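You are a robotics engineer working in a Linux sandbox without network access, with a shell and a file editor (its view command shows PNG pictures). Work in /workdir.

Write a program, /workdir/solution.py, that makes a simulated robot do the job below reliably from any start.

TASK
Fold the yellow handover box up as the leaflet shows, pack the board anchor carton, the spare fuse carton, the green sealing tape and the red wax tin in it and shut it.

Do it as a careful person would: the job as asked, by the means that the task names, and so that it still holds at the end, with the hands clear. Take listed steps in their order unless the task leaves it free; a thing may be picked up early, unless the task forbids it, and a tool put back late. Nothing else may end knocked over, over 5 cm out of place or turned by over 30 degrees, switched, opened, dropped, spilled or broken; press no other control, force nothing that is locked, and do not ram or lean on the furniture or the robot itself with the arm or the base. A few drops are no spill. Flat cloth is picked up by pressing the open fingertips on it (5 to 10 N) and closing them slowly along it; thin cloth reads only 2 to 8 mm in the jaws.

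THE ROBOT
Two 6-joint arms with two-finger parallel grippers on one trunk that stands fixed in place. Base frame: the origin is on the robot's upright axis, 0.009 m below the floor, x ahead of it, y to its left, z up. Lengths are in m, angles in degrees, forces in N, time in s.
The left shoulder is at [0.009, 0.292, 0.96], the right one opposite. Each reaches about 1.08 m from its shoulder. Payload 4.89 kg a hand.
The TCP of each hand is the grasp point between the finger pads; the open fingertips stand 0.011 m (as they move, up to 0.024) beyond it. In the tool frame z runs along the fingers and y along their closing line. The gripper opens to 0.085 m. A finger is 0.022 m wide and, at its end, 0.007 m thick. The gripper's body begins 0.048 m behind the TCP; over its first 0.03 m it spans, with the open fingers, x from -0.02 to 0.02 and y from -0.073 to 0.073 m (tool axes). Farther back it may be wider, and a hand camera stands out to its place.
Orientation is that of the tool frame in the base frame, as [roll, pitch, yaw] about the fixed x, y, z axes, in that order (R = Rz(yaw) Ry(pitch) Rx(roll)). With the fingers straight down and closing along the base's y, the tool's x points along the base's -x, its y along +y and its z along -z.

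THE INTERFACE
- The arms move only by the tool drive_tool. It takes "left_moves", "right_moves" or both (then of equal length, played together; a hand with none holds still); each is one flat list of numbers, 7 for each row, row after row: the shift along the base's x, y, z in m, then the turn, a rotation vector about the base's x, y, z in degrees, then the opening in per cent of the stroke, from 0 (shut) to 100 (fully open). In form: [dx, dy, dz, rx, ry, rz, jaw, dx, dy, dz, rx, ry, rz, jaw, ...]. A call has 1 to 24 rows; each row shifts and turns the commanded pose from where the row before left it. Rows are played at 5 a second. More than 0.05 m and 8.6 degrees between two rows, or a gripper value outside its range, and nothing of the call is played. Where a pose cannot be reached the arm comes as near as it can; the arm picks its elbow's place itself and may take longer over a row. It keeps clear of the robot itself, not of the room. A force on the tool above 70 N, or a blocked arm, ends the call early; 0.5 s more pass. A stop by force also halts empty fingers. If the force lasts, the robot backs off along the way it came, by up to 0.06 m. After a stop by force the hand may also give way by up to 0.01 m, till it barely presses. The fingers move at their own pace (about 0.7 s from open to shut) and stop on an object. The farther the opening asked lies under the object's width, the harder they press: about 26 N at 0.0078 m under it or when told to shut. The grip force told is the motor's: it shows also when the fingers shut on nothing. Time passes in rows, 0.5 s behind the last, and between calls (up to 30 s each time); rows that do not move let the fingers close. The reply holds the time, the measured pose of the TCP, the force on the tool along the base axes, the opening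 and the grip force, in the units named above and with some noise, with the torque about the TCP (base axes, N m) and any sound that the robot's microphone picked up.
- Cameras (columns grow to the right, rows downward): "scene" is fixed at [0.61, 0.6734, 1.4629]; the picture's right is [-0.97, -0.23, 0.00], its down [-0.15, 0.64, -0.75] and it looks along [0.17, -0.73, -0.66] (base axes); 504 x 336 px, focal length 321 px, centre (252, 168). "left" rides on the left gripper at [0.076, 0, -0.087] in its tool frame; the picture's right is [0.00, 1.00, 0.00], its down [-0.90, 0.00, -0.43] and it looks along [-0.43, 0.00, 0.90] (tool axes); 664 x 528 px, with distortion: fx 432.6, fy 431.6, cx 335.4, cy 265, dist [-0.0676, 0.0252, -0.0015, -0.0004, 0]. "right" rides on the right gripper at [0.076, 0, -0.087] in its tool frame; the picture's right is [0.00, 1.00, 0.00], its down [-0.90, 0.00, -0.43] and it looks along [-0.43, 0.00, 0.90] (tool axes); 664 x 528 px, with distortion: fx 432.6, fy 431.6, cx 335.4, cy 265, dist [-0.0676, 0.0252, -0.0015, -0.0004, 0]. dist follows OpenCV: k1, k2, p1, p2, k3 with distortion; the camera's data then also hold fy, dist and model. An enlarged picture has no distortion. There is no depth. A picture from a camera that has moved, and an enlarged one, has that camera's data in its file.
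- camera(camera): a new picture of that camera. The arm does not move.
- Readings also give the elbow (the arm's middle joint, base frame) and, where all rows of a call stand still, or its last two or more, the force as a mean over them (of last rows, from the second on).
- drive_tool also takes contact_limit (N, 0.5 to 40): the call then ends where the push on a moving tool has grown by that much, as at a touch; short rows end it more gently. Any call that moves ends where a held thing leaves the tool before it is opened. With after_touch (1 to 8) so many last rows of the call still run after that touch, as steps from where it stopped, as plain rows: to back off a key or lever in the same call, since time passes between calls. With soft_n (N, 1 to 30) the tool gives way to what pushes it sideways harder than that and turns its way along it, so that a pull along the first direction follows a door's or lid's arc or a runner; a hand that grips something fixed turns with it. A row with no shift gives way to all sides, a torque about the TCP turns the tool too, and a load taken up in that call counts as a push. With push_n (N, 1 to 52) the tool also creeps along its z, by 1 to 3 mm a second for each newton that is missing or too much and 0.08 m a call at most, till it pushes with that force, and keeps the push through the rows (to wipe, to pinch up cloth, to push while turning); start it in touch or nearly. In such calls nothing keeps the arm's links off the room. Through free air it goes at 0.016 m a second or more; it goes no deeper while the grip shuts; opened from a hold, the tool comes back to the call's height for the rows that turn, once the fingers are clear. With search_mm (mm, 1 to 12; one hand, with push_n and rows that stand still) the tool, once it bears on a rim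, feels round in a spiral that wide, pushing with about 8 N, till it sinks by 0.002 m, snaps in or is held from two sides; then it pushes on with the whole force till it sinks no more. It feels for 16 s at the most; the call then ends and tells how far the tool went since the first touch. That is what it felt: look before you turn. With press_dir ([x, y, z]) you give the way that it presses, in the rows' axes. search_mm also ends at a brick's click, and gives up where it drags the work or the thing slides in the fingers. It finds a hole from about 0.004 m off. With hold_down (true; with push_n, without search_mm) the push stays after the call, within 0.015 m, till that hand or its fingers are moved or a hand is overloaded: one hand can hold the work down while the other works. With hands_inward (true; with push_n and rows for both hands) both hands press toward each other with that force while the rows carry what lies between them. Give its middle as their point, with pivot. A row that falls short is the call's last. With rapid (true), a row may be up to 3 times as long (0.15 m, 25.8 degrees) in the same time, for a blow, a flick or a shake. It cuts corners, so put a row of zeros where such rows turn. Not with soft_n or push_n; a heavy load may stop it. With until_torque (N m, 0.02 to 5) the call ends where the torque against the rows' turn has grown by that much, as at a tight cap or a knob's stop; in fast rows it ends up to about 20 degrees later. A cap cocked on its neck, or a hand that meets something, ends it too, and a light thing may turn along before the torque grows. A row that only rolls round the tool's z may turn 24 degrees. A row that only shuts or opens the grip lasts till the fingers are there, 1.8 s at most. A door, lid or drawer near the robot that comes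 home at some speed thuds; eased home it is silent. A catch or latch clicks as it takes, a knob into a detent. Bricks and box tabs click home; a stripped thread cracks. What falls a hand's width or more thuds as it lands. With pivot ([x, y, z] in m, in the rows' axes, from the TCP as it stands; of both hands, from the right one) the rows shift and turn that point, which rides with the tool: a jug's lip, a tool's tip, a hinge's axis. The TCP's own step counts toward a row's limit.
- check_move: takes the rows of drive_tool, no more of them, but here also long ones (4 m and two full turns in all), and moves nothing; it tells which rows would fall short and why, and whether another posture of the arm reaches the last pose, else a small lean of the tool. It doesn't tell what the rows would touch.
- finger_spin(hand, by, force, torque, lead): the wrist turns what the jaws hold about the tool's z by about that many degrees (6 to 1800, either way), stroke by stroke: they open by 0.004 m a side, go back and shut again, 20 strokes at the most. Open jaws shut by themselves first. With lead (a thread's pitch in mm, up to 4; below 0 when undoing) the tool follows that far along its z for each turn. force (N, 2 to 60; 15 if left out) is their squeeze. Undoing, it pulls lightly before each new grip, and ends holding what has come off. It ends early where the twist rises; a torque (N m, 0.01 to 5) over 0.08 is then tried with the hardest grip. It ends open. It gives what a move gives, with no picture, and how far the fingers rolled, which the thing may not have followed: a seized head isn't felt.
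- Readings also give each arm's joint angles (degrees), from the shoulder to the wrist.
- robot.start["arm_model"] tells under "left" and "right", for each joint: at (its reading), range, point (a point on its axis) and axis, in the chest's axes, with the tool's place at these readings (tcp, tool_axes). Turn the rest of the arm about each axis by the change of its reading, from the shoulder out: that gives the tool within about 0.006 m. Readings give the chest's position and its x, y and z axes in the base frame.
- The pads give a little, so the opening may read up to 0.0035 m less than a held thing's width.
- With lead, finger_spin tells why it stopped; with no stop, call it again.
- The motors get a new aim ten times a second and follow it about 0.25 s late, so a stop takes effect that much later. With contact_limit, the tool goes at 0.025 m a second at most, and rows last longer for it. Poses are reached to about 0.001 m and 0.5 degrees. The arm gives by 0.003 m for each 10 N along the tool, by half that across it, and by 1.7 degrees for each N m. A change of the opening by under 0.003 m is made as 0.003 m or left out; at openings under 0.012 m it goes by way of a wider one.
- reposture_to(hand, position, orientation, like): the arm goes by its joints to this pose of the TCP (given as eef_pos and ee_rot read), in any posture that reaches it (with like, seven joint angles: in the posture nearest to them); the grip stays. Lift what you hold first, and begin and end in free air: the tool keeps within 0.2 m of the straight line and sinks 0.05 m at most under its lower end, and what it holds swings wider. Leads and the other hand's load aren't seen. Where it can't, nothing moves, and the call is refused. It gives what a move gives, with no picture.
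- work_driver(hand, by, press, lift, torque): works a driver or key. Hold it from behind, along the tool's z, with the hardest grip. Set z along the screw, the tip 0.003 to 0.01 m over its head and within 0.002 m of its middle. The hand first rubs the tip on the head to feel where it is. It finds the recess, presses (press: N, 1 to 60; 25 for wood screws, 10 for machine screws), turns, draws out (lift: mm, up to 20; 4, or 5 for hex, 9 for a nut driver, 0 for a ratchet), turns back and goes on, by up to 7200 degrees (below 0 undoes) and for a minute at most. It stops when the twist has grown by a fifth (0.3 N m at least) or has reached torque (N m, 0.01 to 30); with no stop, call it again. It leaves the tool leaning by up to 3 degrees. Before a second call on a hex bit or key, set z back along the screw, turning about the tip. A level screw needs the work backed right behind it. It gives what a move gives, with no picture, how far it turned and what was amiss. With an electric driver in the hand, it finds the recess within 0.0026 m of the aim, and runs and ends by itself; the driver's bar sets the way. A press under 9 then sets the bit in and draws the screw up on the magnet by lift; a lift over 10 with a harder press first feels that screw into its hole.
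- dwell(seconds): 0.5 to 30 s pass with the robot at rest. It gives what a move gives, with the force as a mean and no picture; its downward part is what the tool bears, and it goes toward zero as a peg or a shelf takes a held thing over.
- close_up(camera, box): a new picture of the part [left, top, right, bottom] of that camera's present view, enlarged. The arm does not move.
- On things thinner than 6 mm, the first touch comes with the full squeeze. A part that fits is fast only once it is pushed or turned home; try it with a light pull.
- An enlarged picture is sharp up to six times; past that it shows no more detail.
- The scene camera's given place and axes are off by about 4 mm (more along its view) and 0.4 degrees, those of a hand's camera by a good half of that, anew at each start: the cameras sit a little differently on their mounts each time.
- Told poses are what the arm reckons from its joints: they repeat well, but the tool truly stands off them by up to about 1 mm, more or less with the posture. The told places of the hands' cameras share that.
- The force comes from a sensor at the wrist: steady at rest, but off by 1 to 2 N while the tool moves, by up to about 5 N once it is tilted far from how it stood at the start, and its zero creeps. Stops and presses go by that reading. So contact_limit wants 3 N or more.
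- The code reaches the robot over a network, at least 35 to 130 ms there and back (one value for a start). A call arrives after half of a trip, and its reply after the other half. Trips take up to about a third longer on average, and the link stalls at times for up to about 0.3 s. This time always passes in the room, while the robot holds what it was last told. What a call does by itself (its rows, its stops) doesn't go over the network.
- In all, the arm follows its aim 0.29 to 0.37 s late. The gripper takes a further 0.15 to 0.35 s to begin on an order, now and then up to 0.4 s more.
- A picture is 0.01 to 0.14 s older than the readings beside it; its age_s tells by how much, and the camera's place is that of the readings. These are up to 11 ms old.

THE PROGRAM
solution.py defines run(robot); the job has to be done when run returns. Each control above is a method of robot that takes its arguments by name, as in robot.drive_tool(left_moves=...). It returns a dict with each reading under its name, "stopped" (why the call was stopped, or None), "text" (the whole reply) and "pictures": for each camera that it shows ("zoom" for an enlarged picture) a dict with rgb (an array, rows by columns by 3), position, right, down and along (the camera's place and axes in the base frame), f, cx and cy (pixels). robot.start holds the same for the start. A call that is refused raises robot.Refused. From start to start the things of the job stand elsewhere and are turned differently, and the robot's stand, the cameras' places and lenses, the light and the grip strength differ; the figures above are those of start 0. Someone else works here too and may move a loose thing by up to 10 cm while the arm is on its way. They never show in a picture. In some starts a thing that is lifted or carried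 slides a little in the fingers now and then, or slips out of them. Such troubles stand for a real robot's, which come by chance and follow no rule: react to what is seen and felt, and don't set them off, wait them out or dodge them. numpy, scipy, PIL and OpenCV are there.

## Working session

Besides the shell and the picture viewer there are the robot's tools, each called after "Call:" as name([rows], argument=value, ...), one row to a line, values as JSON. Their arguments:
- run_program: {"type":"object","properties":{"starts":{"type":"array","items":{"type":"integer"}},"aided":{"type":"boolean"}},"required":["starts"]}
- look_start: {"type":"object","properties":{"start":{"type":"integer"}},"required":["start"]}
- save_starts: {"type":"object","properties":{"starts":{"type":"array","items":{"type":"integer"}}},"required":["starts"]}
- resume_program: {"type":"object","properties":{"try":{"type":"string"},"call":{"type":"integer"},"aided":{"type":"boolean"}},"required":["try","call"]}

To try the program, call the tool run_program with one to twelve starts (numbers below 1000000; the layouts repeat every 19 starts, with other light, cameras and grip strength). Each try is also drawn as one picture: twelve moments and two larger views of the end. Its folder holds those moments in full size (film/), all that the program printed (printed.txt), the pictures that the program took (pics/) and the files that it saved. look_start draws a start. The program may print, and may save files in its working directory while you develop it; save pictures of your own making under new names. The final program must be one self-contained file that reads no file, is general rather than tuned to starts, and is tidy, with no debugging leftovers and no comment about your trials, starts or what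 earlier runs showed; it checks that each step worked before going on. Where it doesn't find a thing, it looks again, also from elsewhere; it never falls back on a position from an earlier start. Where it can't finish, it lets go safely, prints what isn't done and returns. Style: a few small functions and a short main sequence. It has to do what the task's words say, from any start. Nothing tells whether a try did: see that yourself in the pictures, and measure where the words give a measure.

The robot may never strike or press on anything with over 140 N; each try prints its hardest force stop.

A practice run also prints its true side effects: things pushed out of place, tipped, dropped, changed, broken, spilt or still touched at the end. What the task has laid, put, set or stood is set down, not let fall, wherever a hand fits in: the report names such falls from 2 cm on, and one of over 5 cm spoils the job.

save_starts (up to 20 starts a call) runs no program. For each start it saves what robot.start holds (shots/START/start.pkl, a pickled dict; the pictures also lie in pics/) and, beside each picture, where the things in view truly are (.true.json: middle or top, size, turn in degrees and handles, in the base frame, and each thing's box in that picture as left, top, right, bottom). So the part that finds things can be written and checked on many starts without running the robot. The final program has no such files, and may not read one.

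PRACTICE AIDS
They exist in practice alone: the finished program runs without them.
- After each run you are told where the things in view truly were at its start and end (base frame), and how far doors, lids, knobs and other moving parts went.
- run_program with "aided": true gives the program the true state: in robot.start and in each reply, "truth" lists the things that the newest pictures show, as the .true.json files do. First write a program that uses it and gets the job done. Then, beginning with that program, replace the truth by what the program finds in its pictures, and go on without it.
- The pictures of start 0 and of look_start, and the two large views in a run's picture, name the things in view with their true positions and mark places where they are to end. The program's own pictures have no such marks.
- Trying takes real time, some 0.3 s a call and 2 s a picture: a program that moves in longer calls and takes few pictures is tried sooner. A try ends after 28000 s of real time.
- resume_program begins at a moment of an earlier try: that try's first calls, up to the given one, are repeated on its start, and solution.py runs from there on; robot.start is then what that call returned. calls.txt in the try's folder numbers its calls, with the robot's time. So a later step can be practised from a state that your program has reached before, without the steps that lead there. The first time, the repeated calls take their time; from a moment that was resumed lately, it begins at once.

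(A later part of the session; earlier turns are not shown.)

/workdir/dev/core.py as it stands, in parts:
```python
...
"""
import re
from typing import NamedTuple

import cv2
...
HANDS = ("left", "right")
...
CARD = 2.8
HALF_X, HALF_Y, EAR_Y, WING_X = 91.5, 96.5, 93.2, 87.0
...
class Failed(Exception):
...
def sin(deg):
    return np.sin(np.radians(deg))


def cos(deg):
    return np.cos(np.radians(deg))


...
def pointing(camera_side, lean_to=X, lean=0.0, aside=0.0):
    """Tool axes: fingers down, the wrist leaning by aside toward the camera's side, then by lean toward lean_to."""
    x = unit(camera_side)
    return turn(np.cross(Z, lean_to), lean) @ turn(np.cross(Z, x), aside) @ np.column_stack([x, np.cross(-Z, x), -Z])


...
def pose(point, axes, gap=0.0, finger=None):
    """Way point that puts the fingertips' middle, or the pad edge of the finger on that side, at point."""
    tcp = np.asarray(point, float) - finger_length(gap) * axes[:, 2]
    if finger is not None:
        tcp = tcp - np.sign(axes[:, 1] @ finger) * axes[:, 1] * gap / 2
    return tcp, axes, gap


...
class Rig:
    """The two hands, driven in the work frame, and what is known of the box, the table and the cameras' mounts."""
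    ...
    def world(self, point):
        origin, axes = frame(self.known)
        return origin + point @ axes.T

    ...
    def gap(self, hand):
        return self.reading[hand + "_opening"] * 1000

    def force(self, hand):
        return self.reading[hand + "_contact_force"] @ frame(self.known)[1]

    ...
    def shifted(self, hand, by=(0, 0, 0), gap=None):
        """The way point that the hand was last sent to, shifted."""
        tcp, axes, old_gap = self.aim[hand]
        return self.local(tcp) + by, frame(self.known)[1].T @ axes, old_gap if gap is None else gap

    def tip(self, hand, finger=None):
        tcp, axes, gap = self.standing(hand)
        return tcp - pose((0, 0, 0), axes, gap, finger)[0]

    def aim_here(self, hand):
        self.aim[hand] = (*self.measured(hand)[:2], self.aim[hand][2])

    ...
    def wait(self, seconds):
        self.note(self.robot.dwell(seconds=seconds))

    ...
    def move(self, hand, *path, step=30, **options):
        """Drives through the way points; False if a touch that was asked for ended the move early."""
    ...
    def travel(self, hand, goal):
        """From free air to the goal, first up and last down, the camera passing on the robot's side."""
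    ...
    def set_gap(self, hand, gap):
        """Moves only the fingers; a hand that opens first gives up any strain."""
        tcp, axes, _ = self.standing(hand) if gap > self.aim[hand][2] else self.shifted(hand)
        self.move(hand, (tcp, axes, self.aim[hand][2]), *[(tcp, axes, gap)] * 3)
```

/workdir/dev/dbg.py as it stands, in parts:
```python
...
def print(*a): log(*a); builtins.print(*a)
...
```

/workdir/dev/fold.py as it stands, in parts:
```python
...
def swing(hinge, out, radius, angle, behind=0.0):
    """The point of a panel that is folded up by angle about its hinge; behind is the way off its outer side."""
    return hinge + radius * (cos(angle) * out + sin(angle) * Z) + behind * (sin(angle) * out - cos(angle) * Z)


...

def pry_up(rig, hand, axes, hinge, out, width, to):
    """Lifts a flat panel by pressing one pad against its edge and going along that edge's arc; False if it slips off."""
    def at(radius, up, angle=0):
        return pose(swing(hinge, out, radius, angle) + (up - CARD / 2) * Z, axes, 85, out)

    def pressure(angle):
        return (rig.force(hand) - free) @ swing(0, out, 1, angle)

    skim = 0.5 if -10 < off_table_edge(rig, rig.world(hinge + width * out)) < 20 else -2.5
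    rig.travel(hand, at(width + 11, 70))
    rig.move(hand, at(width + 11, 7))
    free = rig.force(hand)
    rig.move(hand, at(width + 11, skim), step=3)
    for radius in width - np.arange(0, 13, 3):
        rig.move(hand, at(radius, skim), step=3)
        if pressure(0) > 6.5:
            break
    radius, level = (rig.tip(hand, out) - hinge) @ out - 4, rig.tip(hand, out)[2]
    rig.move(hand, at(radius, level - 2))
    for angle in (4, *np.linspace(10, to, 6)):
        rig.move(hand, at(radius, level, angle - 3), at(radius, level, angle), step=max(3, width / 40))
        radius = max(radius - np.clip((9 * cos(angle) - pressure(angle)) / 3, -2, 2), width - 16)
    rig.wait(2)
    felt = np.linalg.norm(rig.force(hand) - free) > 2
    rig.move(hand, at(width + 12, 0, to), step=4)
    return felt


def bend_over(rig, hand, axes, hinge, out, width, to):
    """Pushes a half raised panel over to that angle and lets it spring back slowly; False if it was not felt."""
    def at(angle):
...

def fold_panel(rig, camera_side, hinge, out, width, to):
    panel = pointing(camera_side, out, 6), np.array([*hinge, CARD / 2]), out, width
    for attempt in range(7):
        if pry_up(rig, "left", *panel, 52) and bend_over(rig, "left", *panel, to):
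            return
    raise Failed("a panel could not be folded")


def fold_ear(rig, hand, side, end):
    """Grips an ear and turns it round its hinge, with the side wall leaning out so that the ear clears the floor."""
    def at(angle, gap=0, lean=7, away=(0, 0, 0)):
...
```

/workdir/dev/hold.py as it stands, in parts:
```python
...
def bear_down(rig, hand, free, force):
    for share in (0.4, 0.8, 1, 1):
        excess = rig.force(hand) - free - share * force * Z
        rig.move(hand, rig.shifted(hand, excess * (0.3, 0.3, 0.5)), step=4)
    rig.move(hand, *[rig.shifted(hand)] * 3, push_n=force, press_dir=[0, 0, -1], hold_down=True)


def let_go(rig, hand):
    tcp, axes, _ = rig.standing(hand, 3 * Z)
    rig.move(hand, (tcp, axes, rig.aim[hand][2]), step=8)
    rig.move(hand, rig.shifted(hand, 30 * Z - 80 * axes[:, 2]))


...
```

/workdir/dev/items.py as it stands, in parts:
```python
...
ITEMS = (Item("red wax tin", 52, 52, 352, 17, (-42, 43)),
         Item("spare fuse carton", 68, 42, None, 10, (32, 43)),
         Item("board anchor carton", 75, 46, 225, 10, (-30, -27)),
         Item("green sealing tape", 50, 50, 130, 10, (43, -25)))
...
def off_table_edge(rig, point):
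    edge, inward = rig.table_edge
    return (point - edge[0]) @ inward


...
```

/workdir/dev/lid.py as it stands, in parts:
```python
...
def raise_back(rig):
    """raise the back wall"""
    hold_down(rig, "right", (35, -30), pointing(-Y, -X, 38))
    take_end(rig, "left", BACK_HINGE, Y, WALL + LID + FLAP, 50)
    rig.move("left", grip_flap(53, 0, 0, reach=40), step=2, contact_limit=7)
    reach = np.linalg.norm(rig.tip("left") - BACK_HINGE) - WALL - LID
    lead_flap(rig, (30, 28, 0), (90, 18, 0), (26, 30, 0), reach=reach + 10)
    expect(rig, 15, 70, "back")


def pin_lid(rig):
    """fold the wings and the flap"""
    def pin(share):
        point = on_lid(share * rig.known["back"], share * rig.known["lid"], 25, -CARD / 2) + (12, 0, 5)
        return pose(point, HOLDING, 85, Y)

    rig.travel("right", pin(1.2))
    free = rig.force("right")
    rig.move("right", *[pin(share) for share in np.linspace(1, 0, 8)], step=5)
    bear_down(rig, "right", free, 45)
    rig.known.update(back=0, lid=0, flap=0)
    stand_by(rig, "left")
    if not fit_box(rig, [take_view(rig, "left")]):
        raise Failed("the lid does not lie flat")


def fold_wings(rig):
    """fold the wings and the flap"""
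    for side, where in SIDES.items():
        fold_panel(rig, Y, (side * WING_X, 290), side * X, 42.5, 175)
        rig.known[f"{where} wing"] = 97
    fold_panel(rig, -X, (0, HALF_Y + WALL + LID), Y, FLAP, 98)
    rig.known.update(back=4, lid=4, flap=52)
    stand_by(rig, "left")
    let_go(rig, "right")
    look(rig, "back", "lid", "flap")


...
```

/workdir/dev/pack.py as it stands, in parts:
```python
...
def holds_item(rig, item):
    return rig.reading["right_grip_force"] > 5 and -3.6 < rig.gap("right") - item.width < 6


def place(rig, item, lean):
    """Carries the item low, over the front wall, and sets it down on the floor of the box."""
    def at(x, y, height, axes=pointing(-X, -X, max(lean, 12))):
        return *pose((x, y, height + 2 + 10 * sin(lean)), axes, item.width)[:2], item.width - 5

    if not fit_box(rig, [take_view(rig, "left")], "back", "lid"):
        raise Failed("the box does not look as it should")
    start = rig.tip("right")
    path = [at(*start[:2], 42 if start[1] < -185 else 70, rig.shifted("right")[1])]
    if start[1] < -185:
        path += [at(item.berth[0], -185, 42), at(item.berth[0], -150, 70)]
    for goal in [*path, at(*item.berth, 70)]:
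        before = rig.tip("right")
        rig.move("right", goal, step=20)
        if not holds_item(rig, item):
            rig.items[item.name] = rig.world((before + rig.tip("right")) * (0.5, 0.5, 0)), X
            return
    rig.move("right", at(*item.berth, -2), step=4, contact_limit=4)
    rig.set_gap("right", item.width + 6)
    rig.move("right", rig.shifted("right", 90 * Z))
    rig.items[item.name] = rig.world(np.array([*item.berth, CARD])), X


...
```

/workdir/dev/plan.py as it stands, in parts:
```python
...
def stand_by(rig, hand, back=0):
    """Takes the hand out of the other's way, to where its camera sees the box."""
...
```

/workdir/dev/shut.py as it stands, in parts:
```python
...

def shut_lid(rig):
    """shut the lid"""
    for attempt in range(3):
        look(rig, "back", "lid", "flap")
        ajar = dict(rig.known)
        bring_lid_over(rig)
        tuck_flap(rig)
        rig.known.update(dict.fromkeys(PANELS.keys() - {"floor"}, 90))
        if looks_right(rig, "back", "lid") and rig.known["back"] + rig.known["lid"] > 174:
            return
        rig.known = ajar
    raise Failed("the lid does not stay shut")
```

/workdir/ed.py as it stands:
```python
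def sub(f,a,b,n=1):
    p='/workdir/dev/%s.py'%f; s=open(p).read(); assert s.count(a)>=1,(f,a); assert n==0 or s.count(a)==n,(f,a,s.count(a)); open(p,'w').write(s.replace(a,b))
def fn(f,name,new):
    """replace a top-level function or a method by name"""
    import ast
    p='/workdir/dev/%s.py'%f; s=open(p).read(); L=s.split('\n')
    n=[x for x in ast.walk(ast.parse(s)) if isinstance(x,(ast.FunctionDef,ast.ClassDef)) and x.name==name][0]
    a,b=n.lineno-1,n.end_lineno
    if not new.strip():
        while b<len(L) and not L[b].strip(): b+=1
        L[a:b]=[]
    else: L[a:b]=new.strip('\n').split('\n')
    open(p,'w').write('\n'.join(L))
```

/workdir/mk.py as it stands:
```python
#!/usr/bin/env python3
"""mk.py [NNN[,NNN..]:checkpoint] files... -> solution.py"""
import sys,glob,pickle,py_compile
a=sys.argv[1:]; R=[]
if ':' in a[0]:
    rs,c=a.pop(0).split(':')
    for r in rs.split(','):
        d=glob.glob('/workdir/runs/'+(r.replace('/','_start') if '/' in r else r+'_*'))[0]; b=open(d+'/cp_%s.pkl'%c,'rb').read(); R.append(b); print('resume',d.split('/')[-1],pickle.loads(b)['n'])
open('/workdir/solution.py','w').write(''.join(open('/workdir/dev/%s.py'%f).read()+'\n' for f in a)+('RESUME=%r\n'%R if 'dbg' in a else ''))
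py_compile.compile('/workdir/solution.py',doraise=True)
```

```bash
cd /workdir && ./sec 044/0 raise_front 130; grep EXP runs/045_start0/log.txt | cut -c1-170
```

```text
247 L -0.5,9.1,72.2 g0.0 F 0.2,1.5,-1.7 | -0.2,-0.6,1.2 y-0.2  
248 L -0.3,9.9,15.7 g0.0 F 0.1,1.6,-1.8 | -0.2,-0.6,1.2 y-0.2  
249 L -0.2,9.9,5.5 g0.0 F 0.0,0.9,-0.9 | -0.2,-0.6,1.2 y-0.2  !! row 9 (left hand): touch
250 L -0.0,9.9,5.1 g0.0 F -2.5,0.9,16.2 | -0.2,-0.6,1.2 y-0.2  
251 L 0.0,9.9,5.1 g0.0 F -7.4,-0.6,32.6 | -0.2,-0.6,1.2 y-0.2  
252 L 0.1,10.0,5.2 g0.0 F -2.5,-0.8,40.1 | -0.2,-0.6,1.2 y-0.2  
253 L 0.0,9.9,5.2 g0.0 F 0.6,0.4,39.2 | -0.2,-0.6,1.2 y-0.2  
254 L 0.0,9.9,5.2 g0.0 F 2.6,1.4,41.0 | -0.2,-0.6,1.2 y-0.2  
256 FIT 0.91 711.4,4.9,752.7 -24.6 err 0.4,0.0,-1.2 y-0.1 rs=89/88 rbe=81/81 rfe=81/81 ls=89/87 lbe=81/81 lfe=81/81
258 R -16.8,-173.8,74.1 g85.1 F -0.0,-0.1,0.3 | -0.4,-0.0,1.2 y0.1  
259 R -17.3,-173.7,10.9 g85.1 F -0.2,-0.3,0.2 | -0.4,-0.0,1.2 y0.1  
260 R -16.8,-174.8,4.7 g85.6 F -1.9,-1.5,7.1 | -0.4,-0.0,1.2 y0.1  
261 R -16.3,-164.8,4.3 g85.6 F -1.4,-5.7,8.7 | -0.4,-0.0,1.2 y0.1  
262 R -16.1,-164.2,4.2 g85.6 F -0.6,-13.8,9.7 | -0.4,-0.0,1.2 y0.1  
263 R -16.1,-164.0,4.2 g85.6 F -0.4,-14.9,6.3 | -0.5,0.1,1.2 y-0.0  
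264 R -16.6,-163.7,8.5 g85.6 F 1.4,-13.4,0.3 | -0.6,0.3,1.2 y-0.1 iw=2 wt=2 
265 R -16.5,-163.1,16.3 g85.6 F 1.7,-9.5,-0.2 | -0.6,0.5,1.2 y-0.1 fw=2 iw=3 wt=4 
266 R -16.3,-159.0,31.0 g85.6 F 0.7,-9.6,1.5 | -0.6,0.5,1.2 y-0.1 fw=5 iw=9 wt=9 
267 R -16.4,-152.1,44.4 g85.6 F -0.3,-9.7,2.6 | -0.6,0.5,1.2 y-0.1 fw=7 iw=15 wt=16 
268 R -16.5,-142.7,55.5 g85.6 F 0.1,-7.3,2.2 | -0.6,0.5,1.2 y-0.1 wt=29 
269 R -17.1,-128.3,64.3 g85.1 F -0.7,-0.6,-0.7 | -0.6,0.5,1.2 y-0.1 fw=-0 iw=-1 wt=10 
270 R -17.0,-114.7,69.3 g85.1 F -0.3,-0.5,-0.3 | -0.6,0.5,1.2 y-0.1  
272 R -17.1,-120.3,82.8 g85.1 F -0.2,0.4,-0.9 | -0.6,0.5,1.2 y-0.1  
274 R -17.9,-175.0,74.8 g85.1 F -0.2,-0.1,0.2 | -0.6,0.5,1.2 y-0.1  
275 R -18.3,-174.7,11.5 g85.1 F -0.8,-0.0,0.4 | -0.6,0.5,1.2 y-0.1  
276 R -17.6,-174.7,4.6 g85.6 F -0.4,-1.5,6.7 | -0.6,0.5,1.2 y-0.1  
277 R -17.4,-164.2,4.6 g85.6 F -0.5,-3.7,5.7 | -0.6,0.5,1.2 y-0.1  
278 R -17.5,-162.9,4.3 g85.6 F -1.2,-8.1,6.2 | -0.6,0.5,1.2 y-0.1  
279 R -17.4,-162.6,4.2 g85.6 F -1.4,-12.8,5.2 | -0.6,0.5,1.2 y-0.1  
280 R -17.6,-161.8,9.5 g85.6 F 1.4,-8.3,0.7 | -0.6,0.5,1.2 y-0.1 iw=1 wt=13 
281 R -17.6,-159.6,16.7 g85.6 F -0.4,-6.4,0.3 | -0.8,0.9,1.2 y0.1 iw=4 wt=18 
282 R -17.4,-154.5,29.4 g85.6 F -0.1,-6.1,0.8 | -0.8,0.9,1.2 y0.1 fw=2 iw=7 wt=24 
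283 R -17.2,-147.0,41.6 g85.6 F -2.2,-5.4,1.1 | -0.8,0.9,1.2 y0.1 fw=6 iw=10 wt=30 
284 R -17.5,-137.1,51.9 g85.6 F -1.3,-4.9,1.4 | -0.8,0.9,1.2 y0.1 fw=8 iw=13 wt=38 
285 R -17.5,-126.2,58.9 g85.1 F -0.3,-3.6,0.0 | -0.8,0.9,1.2 y0.1 fw=10 wt=48 
286 R -17.3,-113.7,63.1 g85.1 F -0.8,-3.3,0.4 | -0.8,0.9,1.2 y0.1 fw=12 wt=59 
288 R -17.3,-120.1,82.8 g85.1 F -0.7,0.1,-0.7 | -0.8,0.9,1.2 y0.1 fw=0 iw=-0 wt=30 
289 R -18.0,-178.3,33.5 g85.1 F -0.6,-1.3,-0.4 | -0.8,0.9,1.2 y0.1  
290 R -17.7,-122.7,66.0 g85.1 F -1.1,-4.3,-0.8 | -0.8,0.9,1.2 y0.1 fw=12 iw=7 wt=53 
291 R -17.4,-161.8,44.4 g4.0 F 0.8,-10.2,0.4 | -0.8,0.9,1.2 y0.1 fw=13 iw=1 wt=50 
292 R -17.1,-87.4,86.8 g3.2 F 1.2,-3.2,7.3 | -0.8,0.9,1.2 y0.1 fw=88 iw=-6 lfe=89 ls=85 rfe=89 rs=85 wt=23 
== checkpoint raise_front 293 t=510
EXP r l6 p9 a0 s3: a0 0.0 z0 -0.0 F 9,4 | 5 lag 0.40 F 10; 10 lag 0.52 F 11; 13 lag 1.21 F 11; 13 lag 1.11 F 9;
EXP l l6 p9 a0 s3: a0 0.0 z0 0.2 F 13,8 | 3 lag 0.14 F 10; 8 lag 0.28 F 9; 11 lag 1.19 F 8; SLIP
EXP r l6 p13 a0 s3: a0 0.1 z0 0.2 F 12,1 | 6 lag 0.09 F 11; 11 lag 0.32 F 11; 14 lag 0.33 F 11; 14 lag 0.58 F 9;
EXP l l6 p13 a0 s3: a0 0.0 z0 0.2 F 13,4 | 3 lag -0.05 F 9; 8 lag 0.29 F 9; SLIP
EXP r l3 p9 a0 s3: a0 0.1 z0 -0.3 F 13,2 | 6 lag 0.41 F 11; 10 lag 0.48 F 11; 15 lag 0.78 F 11; 15 lag 1.10 F 9;
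EXP l l3 p9 a0 s3: a0 0.0 z0 -0.0 F 8,5 | 4 lag 0.19 F 8; 8 lag 0.52 F 7; SLIP
EXP r l3 p13 a0 s3: a0 0.6 z0 0.3 F 16,0 | 7 lag 0.34 F 14; 11 lag 0.37 F 13; 14 lag 0.98 F 11; 14 lag 1.40 F 11;
EXP l l3 p13 a0 s3: a0 0.0 z0 0.1 F 12,5 | 4 lag -0.05 F 10; 8 lag 0.85 F 9; SLIP
EXP r l6 p11 a0 s0.7: a0 0.4 z0 0.5 F 13,1 | 14 lag 0.46 F 11; 14 lag 0.63 F 8;
EXP l l6 p11 a0 s0.7: a0 0.0 z0 0.2 F 12,2 | SLIP
EXP r l4 p11 a8 s3: a0 0.3 z0 1.5 F 13,-0 | 6 lag 0.27 F 10; 12 lag 0.51 F 11; 15 lag 1.04 F 9; 14 lag 1.28 F 8;
EXP l l4 p11 a8 s3: a0 0.1 z0 1.6 F 14,5 | 5 lag 0.14 F 10; 10 lag 0.46 F 11; SLIP
EXP r l12 p11 a0 s3: a0 1.2 z0 0.7 F 13,1 | 7 lag 0.28 F 11; 12 lag 0.52 F 12; 15 lag 0.70 F 10; 15 lag 0.73 F 10;
EXP l l12 p11 a0 s3: a0 0.0 z0 0.7 F 12,6 | 4 lag 0.20 F 9; 8 lag 0.53 F 9; SLIP
EXP r l6 p9 a0 s3: a0 2.6 z0 -0.0 F 11,2 | 8 lag 0.27 F 12; 13 lag 0.30 F 12; 16 lag 0.75 F 11; 16 lag 0.75 F 10;
EXP l l6 p9 a0 s3: a0 0.0 z0 0.3 F 14,6 | 4 lag -0.07 F 10; 9 lag 0.35 F 10; 13 lag 0.92 F 10; 13 lag 1.25 F 9;
EXP r l6 p13 a0 s3: a0 3.7 z0 -0.1 F 14,2 | 9 lag 0.16 F 12; 14 lag 0.37 F 11; 18 lag 0.83 F 11; 18 lag 0.69 F 10;
EXP l l6 p13 a0 s3: a0 0.0 z0 0.3 F 15,5 | 4 lag -0.05 F 11; 9 lag 0.39 F 11; 13 lag 0.62 F 12; 13 lag 0.95 F 10;
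EXP r l3 p9 a0 s3: a0 4.9 z0 -0.5 F 8,1 | 10 lag 0.41 F 7; 16 lag 0.61 F 8; 19 lag 0.99 F 8; 19 lag 0.99 F 7;
EXP l l3 p9 a0 s3: a0 0.0 z0 -0.0 F 14,7 | 3 lag 0.01 F 12; 8 lag 0.37 F 11; 12 lag 0.60 F 10; 12 lag 0.95 F 9;
EXP r l3 p13 a0 s3: a0 6.2 z0 -0.3 F 13,2 | 12 lag 0.09 F 11; 17 lag 0.41 F 11; 21 lag 0.74 F 10; 21 lag 0.67 F 9;
EXP l l3 p13 a0 s3: a0 0.0 z0 -0.0 F 15,6 | 4 lag 0.26 F 12; 9 lag 0.30 F 12; 12 lag 0.68 F 12; 12 lag 0.81 F 10;
EXP r l6 p11 a0 s0.7: a0 7.3 z0 -0.1 F 10,2 | 20 lag 0.72 F 7; 20 lag 0.72 F 6;
EXP l l6 p11 a0 s0.7: a0 0.0 z0 0.4 F 17,5 | 14 lag 0.40 F 11; 14 lag 0.53 F 11;
EXP r l4 p11 a8 s3: a0 7.5 z0 1.2 F 9,2 | 14 lag 0.52 F 10; 18 lag 0.57 F 9; 22 lag 0.90 F 7; 22 lag 1.10 F 7;
EXP l l4 p11 a8 s3: a0 0.1 z0 1.6 F 16,6 | 3 lag 0.09 F 13; 8 lag 0.30 F 12; 11 lag 0.54 F 11; 12 lag 0.63 F 10;
EXP r l12 p11 a0 s3: a0 9.0 z0 1.0 F 11,1 | 15 lag 0.41 F 9; 20 lag 0.51 F 8; 24 lag 0.72 F 7; 24 lag 0.75 F 7;
EXP l l12 p11 a0 s3: a0 0.0 z0 0.8 F 15,7 | 4 lag 0.22 F 11; 9 lag 0.32 F 10; 12 lag 0.56 F 10; 12 lag 0.62 F 9;
```

```bash
cd /workdir && cp -r dev old/dev4 && cat > tmp/e1.py <<'EOF'
import sys; sys.path.insert(0,'/workdir')
from ed import *
fn('fold','pry_up','''
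def pry_up(rig, hand, axes, hinge, out, width, to):
    """Lifts a flat panel by pressing one pad against its edge and going along that edge's arc; False if it slips off."""
    def at(radius, up, angle=0):
        return pose(swing(hinge, out, radius, angle) + (up - CARD / 2) * Z, axes, 85, out)

    def pressure(angle):
        return (rig.force(hand) - free) @ swing(0, out, 1, angle)

    at_table_edge = -10 < off_table_edge(rig, rig.world(hinge + width * out)) < 20
    skim = 11 * abs(axes[2, 0]) + (0.5 if at_table_edge else -2.5)
    rig.travel(hand, at(width + 11, 70))
    rig.move(hand, at(width + 11, 8))
    free = rig.force(hand)
    rig.move(hand, at(width + 11, skim), step=3)
    for radius in width - np.arange(0, 13, 3):
        rig.move(hand, at(radius, skim), step=3)
        if pressure(0) > 6.5:
            break
    radius, level = (rig.tip(hand, out) - hinge) @ out - 5.5, rig.tip(hand, out)[2]
    rig.move(hand, at(radius, level - 2))
    angles = 0, 6, *np.linspace(19, to, 5)
    for start, end in zip(angles, angles[1:]):
        rig.move(hand, *[at(radius, level, angle) for angle in np.linspace(start, end, 4)[1:]], step=width / 40)
        radius = max(radius - np.clip((12 * cos(end) ** 2 - pressure(end)) / 3, -2, 2), width - 18)
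    rig.wait(2)
    felt = np.linalg.norm(rig.force(hand) - free) > 2
    rig.move(hand, at(width + 12, 0, to), step=4)
    return felt
''')
fn('fold','fold_panel','''
def fold_panel(rig, camera_side, hinge, out, width, to):
    """After each slip the hand leans farther over, so that it can work nearer to the hand that holds."""
    hinge = np.array([*hinge, CARD / 2])
    for aside in (0, 0, 4, 8, 12, 12, 8, 4, 0, 8, 12, 12):
        if (pry_up(rig, "left", pointing(camera_side, out, 7, aside), hinge - 2 * aside * camera_side, out, width, 52)
                and bend_over(rig, "left", pointing(camera_side, out, 6), hinge, out, width, to)):
            return
    raise Failed("a panel could not be folded")
''')
sub('lid','(side * WING_X, 290)','(side * WING_X, 275)')
sub('lid','bear_down(rig, "right", free, 45)','bear_down(rig, "right", free, 51)')
sub('lid','(30, 28, 0), (90, 18, 0), (26, 30, 0)','(30, 28, 0), (93, 18, 0), (26, 30, 0)')
sub('pack','''    rig.move("right", at(*item.berth, -2), step=4, contact_limit=4)
''','''    for force in (4, 7, 10):
        rig.move("right", at(*item.berth, -2), step=4, contact_limit=force)
        if rig.tip("right")[2] < 10 + 10 * sin(lean):
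            break
''')
sub('shut','''def shut_lid(rig):''','''def press_home(rig):
    """Presses on the seam of lid and front wall, which seats the flap and the tabs."""
    rig.travel("right", pose((0, -85, 75), pointing(-X, -X, 8)))
    free = rig.force("right")
    rig.move("right", rig.shifted("right", -17 * Z), step=3)
    bear_down(rig, "right", free, 30)
    rig.wait(4)
    let_go(rig, "right")


def shut_lid(rig):''')
sub('shut','''            return
        rig.known = ajar''','''            return press_home(rig)
        rig.known = ajar''')
EOF
python3 tmp/e1.py && ./sec 044/0 lock_front 130 && ./mk.py $(cat parts) dbg y2
```

```text
312 R -19.0,-88.7,15.7 g22.7 F -0.0,2.2,0.1 | -1.0,0.8,1.2 y-0.1 fw=89 iw=87 wt=80 
313 R -18.4,-88.3,16.6 g18.9 F 0.4,5.8,-0.5 | -1.0,0.8,1.2 y-0.1 iw=89 
314 L -0.8,10.9,5.3 g0.0 F 1.6,2.9,36.7 | -1.0,0.8,1.2 y-0.1  
315 L -4.9,8.2,87.2 g0.0 F -0.2,0.6,-2.5 | -1.1,-0.4,1.2 y0.1  
317 L 62.1,-95.7,71.7 g0.0 F 0.7,1.0,0.4 | -1.1,-0.4,1.2 y0.1 wt=79 
318 R -18.1,-89.6,17.0 g24.0 F 0.2,0.4,0.1 | -0.9,-2.7,1.9 y0.4 iw=82 wt=80 
319 R -18.3,-90.0,17.0 g18.4 F 0.0,0.0,-0.1 | -1.9,-0.7,1.9 y0.5 iw=91 wt=78 
320 R -18.3,-89.8,15.5 g18.4 F -0.2,-1.7,8.7 | -1.8,-0.4,1.2 y0.4  
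321 L 62.2,-92.4,57.0 g0.0 F -0.9,-0.9,6.1 | -1.8,-0.4,1.2 y0.4  
322 L 62.2,-92.3,56.7 g0.0 F -3.0,-1.6,11.6 | -1.8,-0.4,1.2 y0.4  
323 L 62.2,-92.2,56.7 g0.0 F -3.3,-3.4,19.2 | -1.8,-0.3,1.2 y0.5  
324 L 62.4,-91.6,56.3 g0.0 F -7.2,-3.8,26.4 | -1.8,-0.3,1.2 y0.5  
325 L 62.7,-91.2,56.1 g0.0 F -7.8,-5.3,33.5 | -1.8,-0.3,1.2 y0.5  
326 wait iw=90 
327 R -19.2,-89.5,15.5 g24.0 F 0.1,0.0,0.6 | -1.8,-0.3,1.2 y0.5 iw=88 wt=80 
328 L 62.1,-95.3,71.4 g0.0 F -0.0,1.0,-0.8 | -1.9,-3.4,1.2 y0.6 iw=83 
329 R -17.6,-89.6,13.8 g28.8 F 0.6,0.5,1.8 | -1.9,-4.9,1.2 y0.6 iw=79 
330 R -17.9,-93.4,15.8 g9.6 F 0.0,0.0,-0.1 | -2.0,0.1,2.6 y0.4 fw=90 iw=109 wt=71 
331 R -17.7,-93.2,14.0 g9.1 F 0.1,-1.2,5.3 | -1.4,0.8,1.2 y0.4  
332 L 61.8,-91.7,57.8 g0.0 F -1.5,0.7,6.6 | -1.4,0.8,1.2 y0.4  
333 L 61.9,-91.5,57.3 g0.0 F -3.7,-1.8,14.1 | -1.4,0.8,1.2 y0.4 iw=106 wt=74 
334 L 61.7,-91.2,56.4 g0.0 F -5.6,-1.8,19.7 | -1.4,0.8,1.2 y0.4 iw=100 wt=80 !! heard: click, click
335 L 62.0,-90.7,56.2 g0.0 F -7.3,-3.5,27.2 | -1.4,0.8,1.2 y0.4 wt=81 
336 L 62.4,-90.1,55.5 g0.0 F -7.9,-3.8,32.4 | -1.4,0.6,1.2 y0.5 iw=94 wt=87 
337 L 62.5,-90.1,54.7 g0.0 F -11.4,-4.3,38.0 | -1.4,0.6,1.2 y0.5 iw=86 wt=94 
338 L 62.7,-90.0,54.6 g0.0 F -12.1,-6.5,45.7 | -1.5,0.5,1.2 y0.7  
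340 R -18.5,-93.4,11.5 g14.4 F 0.4,0.1,0.2 | -1.5,0.5,1.2 y0.7  
341 L 61.9,-93.8,71.7 g0.0 F -0.1,1.1,-0.9 | -1.5,0.5,1.2 y0.7 iw=85 
343 L -70.4,256.6,229.1 g85.1 F -0.1,1.2,-0.4 | -1.5,0.5,1.2 y0.7  
344 R -17.8,-93.3,11.3 g40.3 F 0.0,0.2,0.2 | -1.4,0.6,1.2 y0.5  
345 R -17.7,-93.1,80.7 g40.3 F 0.5,0.0,-0.8 | -1.4,0.6,1.2 y0.5  
== checkpoint lock_front 346 t=620
```

```bash
cd /workdir && cat > dev/main.py <<'EOF'
# ---------------------------------------------------------------- the job

STEPS = (survey, place_blank, raise_sides, turn_ears_in, raise_front, roll_front, lock_front,
         place_tray, raise_back, pin_lid, fold_wings, crease_lid, pack, shut_lid)


def withdraw(rig, hand):
    """Sets down a spare that is still held, lets go and takes the hand clear."""
    rig.wait(0.5)
    rig.aim_here(hand)
    if hand == "right" and any(holds_item(rig, item) for item in ITEMS):
        rig.move(hand, rig.shifted(hand, -rig.tip(hand)[2] * Z), step=4, contact_limit=4)
    rig.set_gap(hand, min(rig.gap(hand) + 15, 85))
    let_go(rig, hand)
    stand_by(rig, hand)


def run(robot):
    rig = Rig(robot)
    for number, step in enumerate(STEPS):
        try:
            step(rig)
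        except (Failed, robot.Refused) as trouble:
            print(f"Stopped, as {trouble}. Not done:", ", ".join(dict.fromkeys(each.__doc__ for each in STEPS[number:])))
            for hand in HANDS:
                with suppress(Failed, robot.Refused):
                    withdraw(rig, hand)
            return
    print("The box is folded, packed and shut.")
EOF
python3 - <<'EOF'
import sys; sys.path.insert(0,'/workdir')
from ed import *
sub('core','import re\n','import re\nfrom contextlib import suppress\n')
EOF
./mk.py $(cat parts) main && ./mk.py $(cat parts) dbg y2
```

```text
(no output)
```

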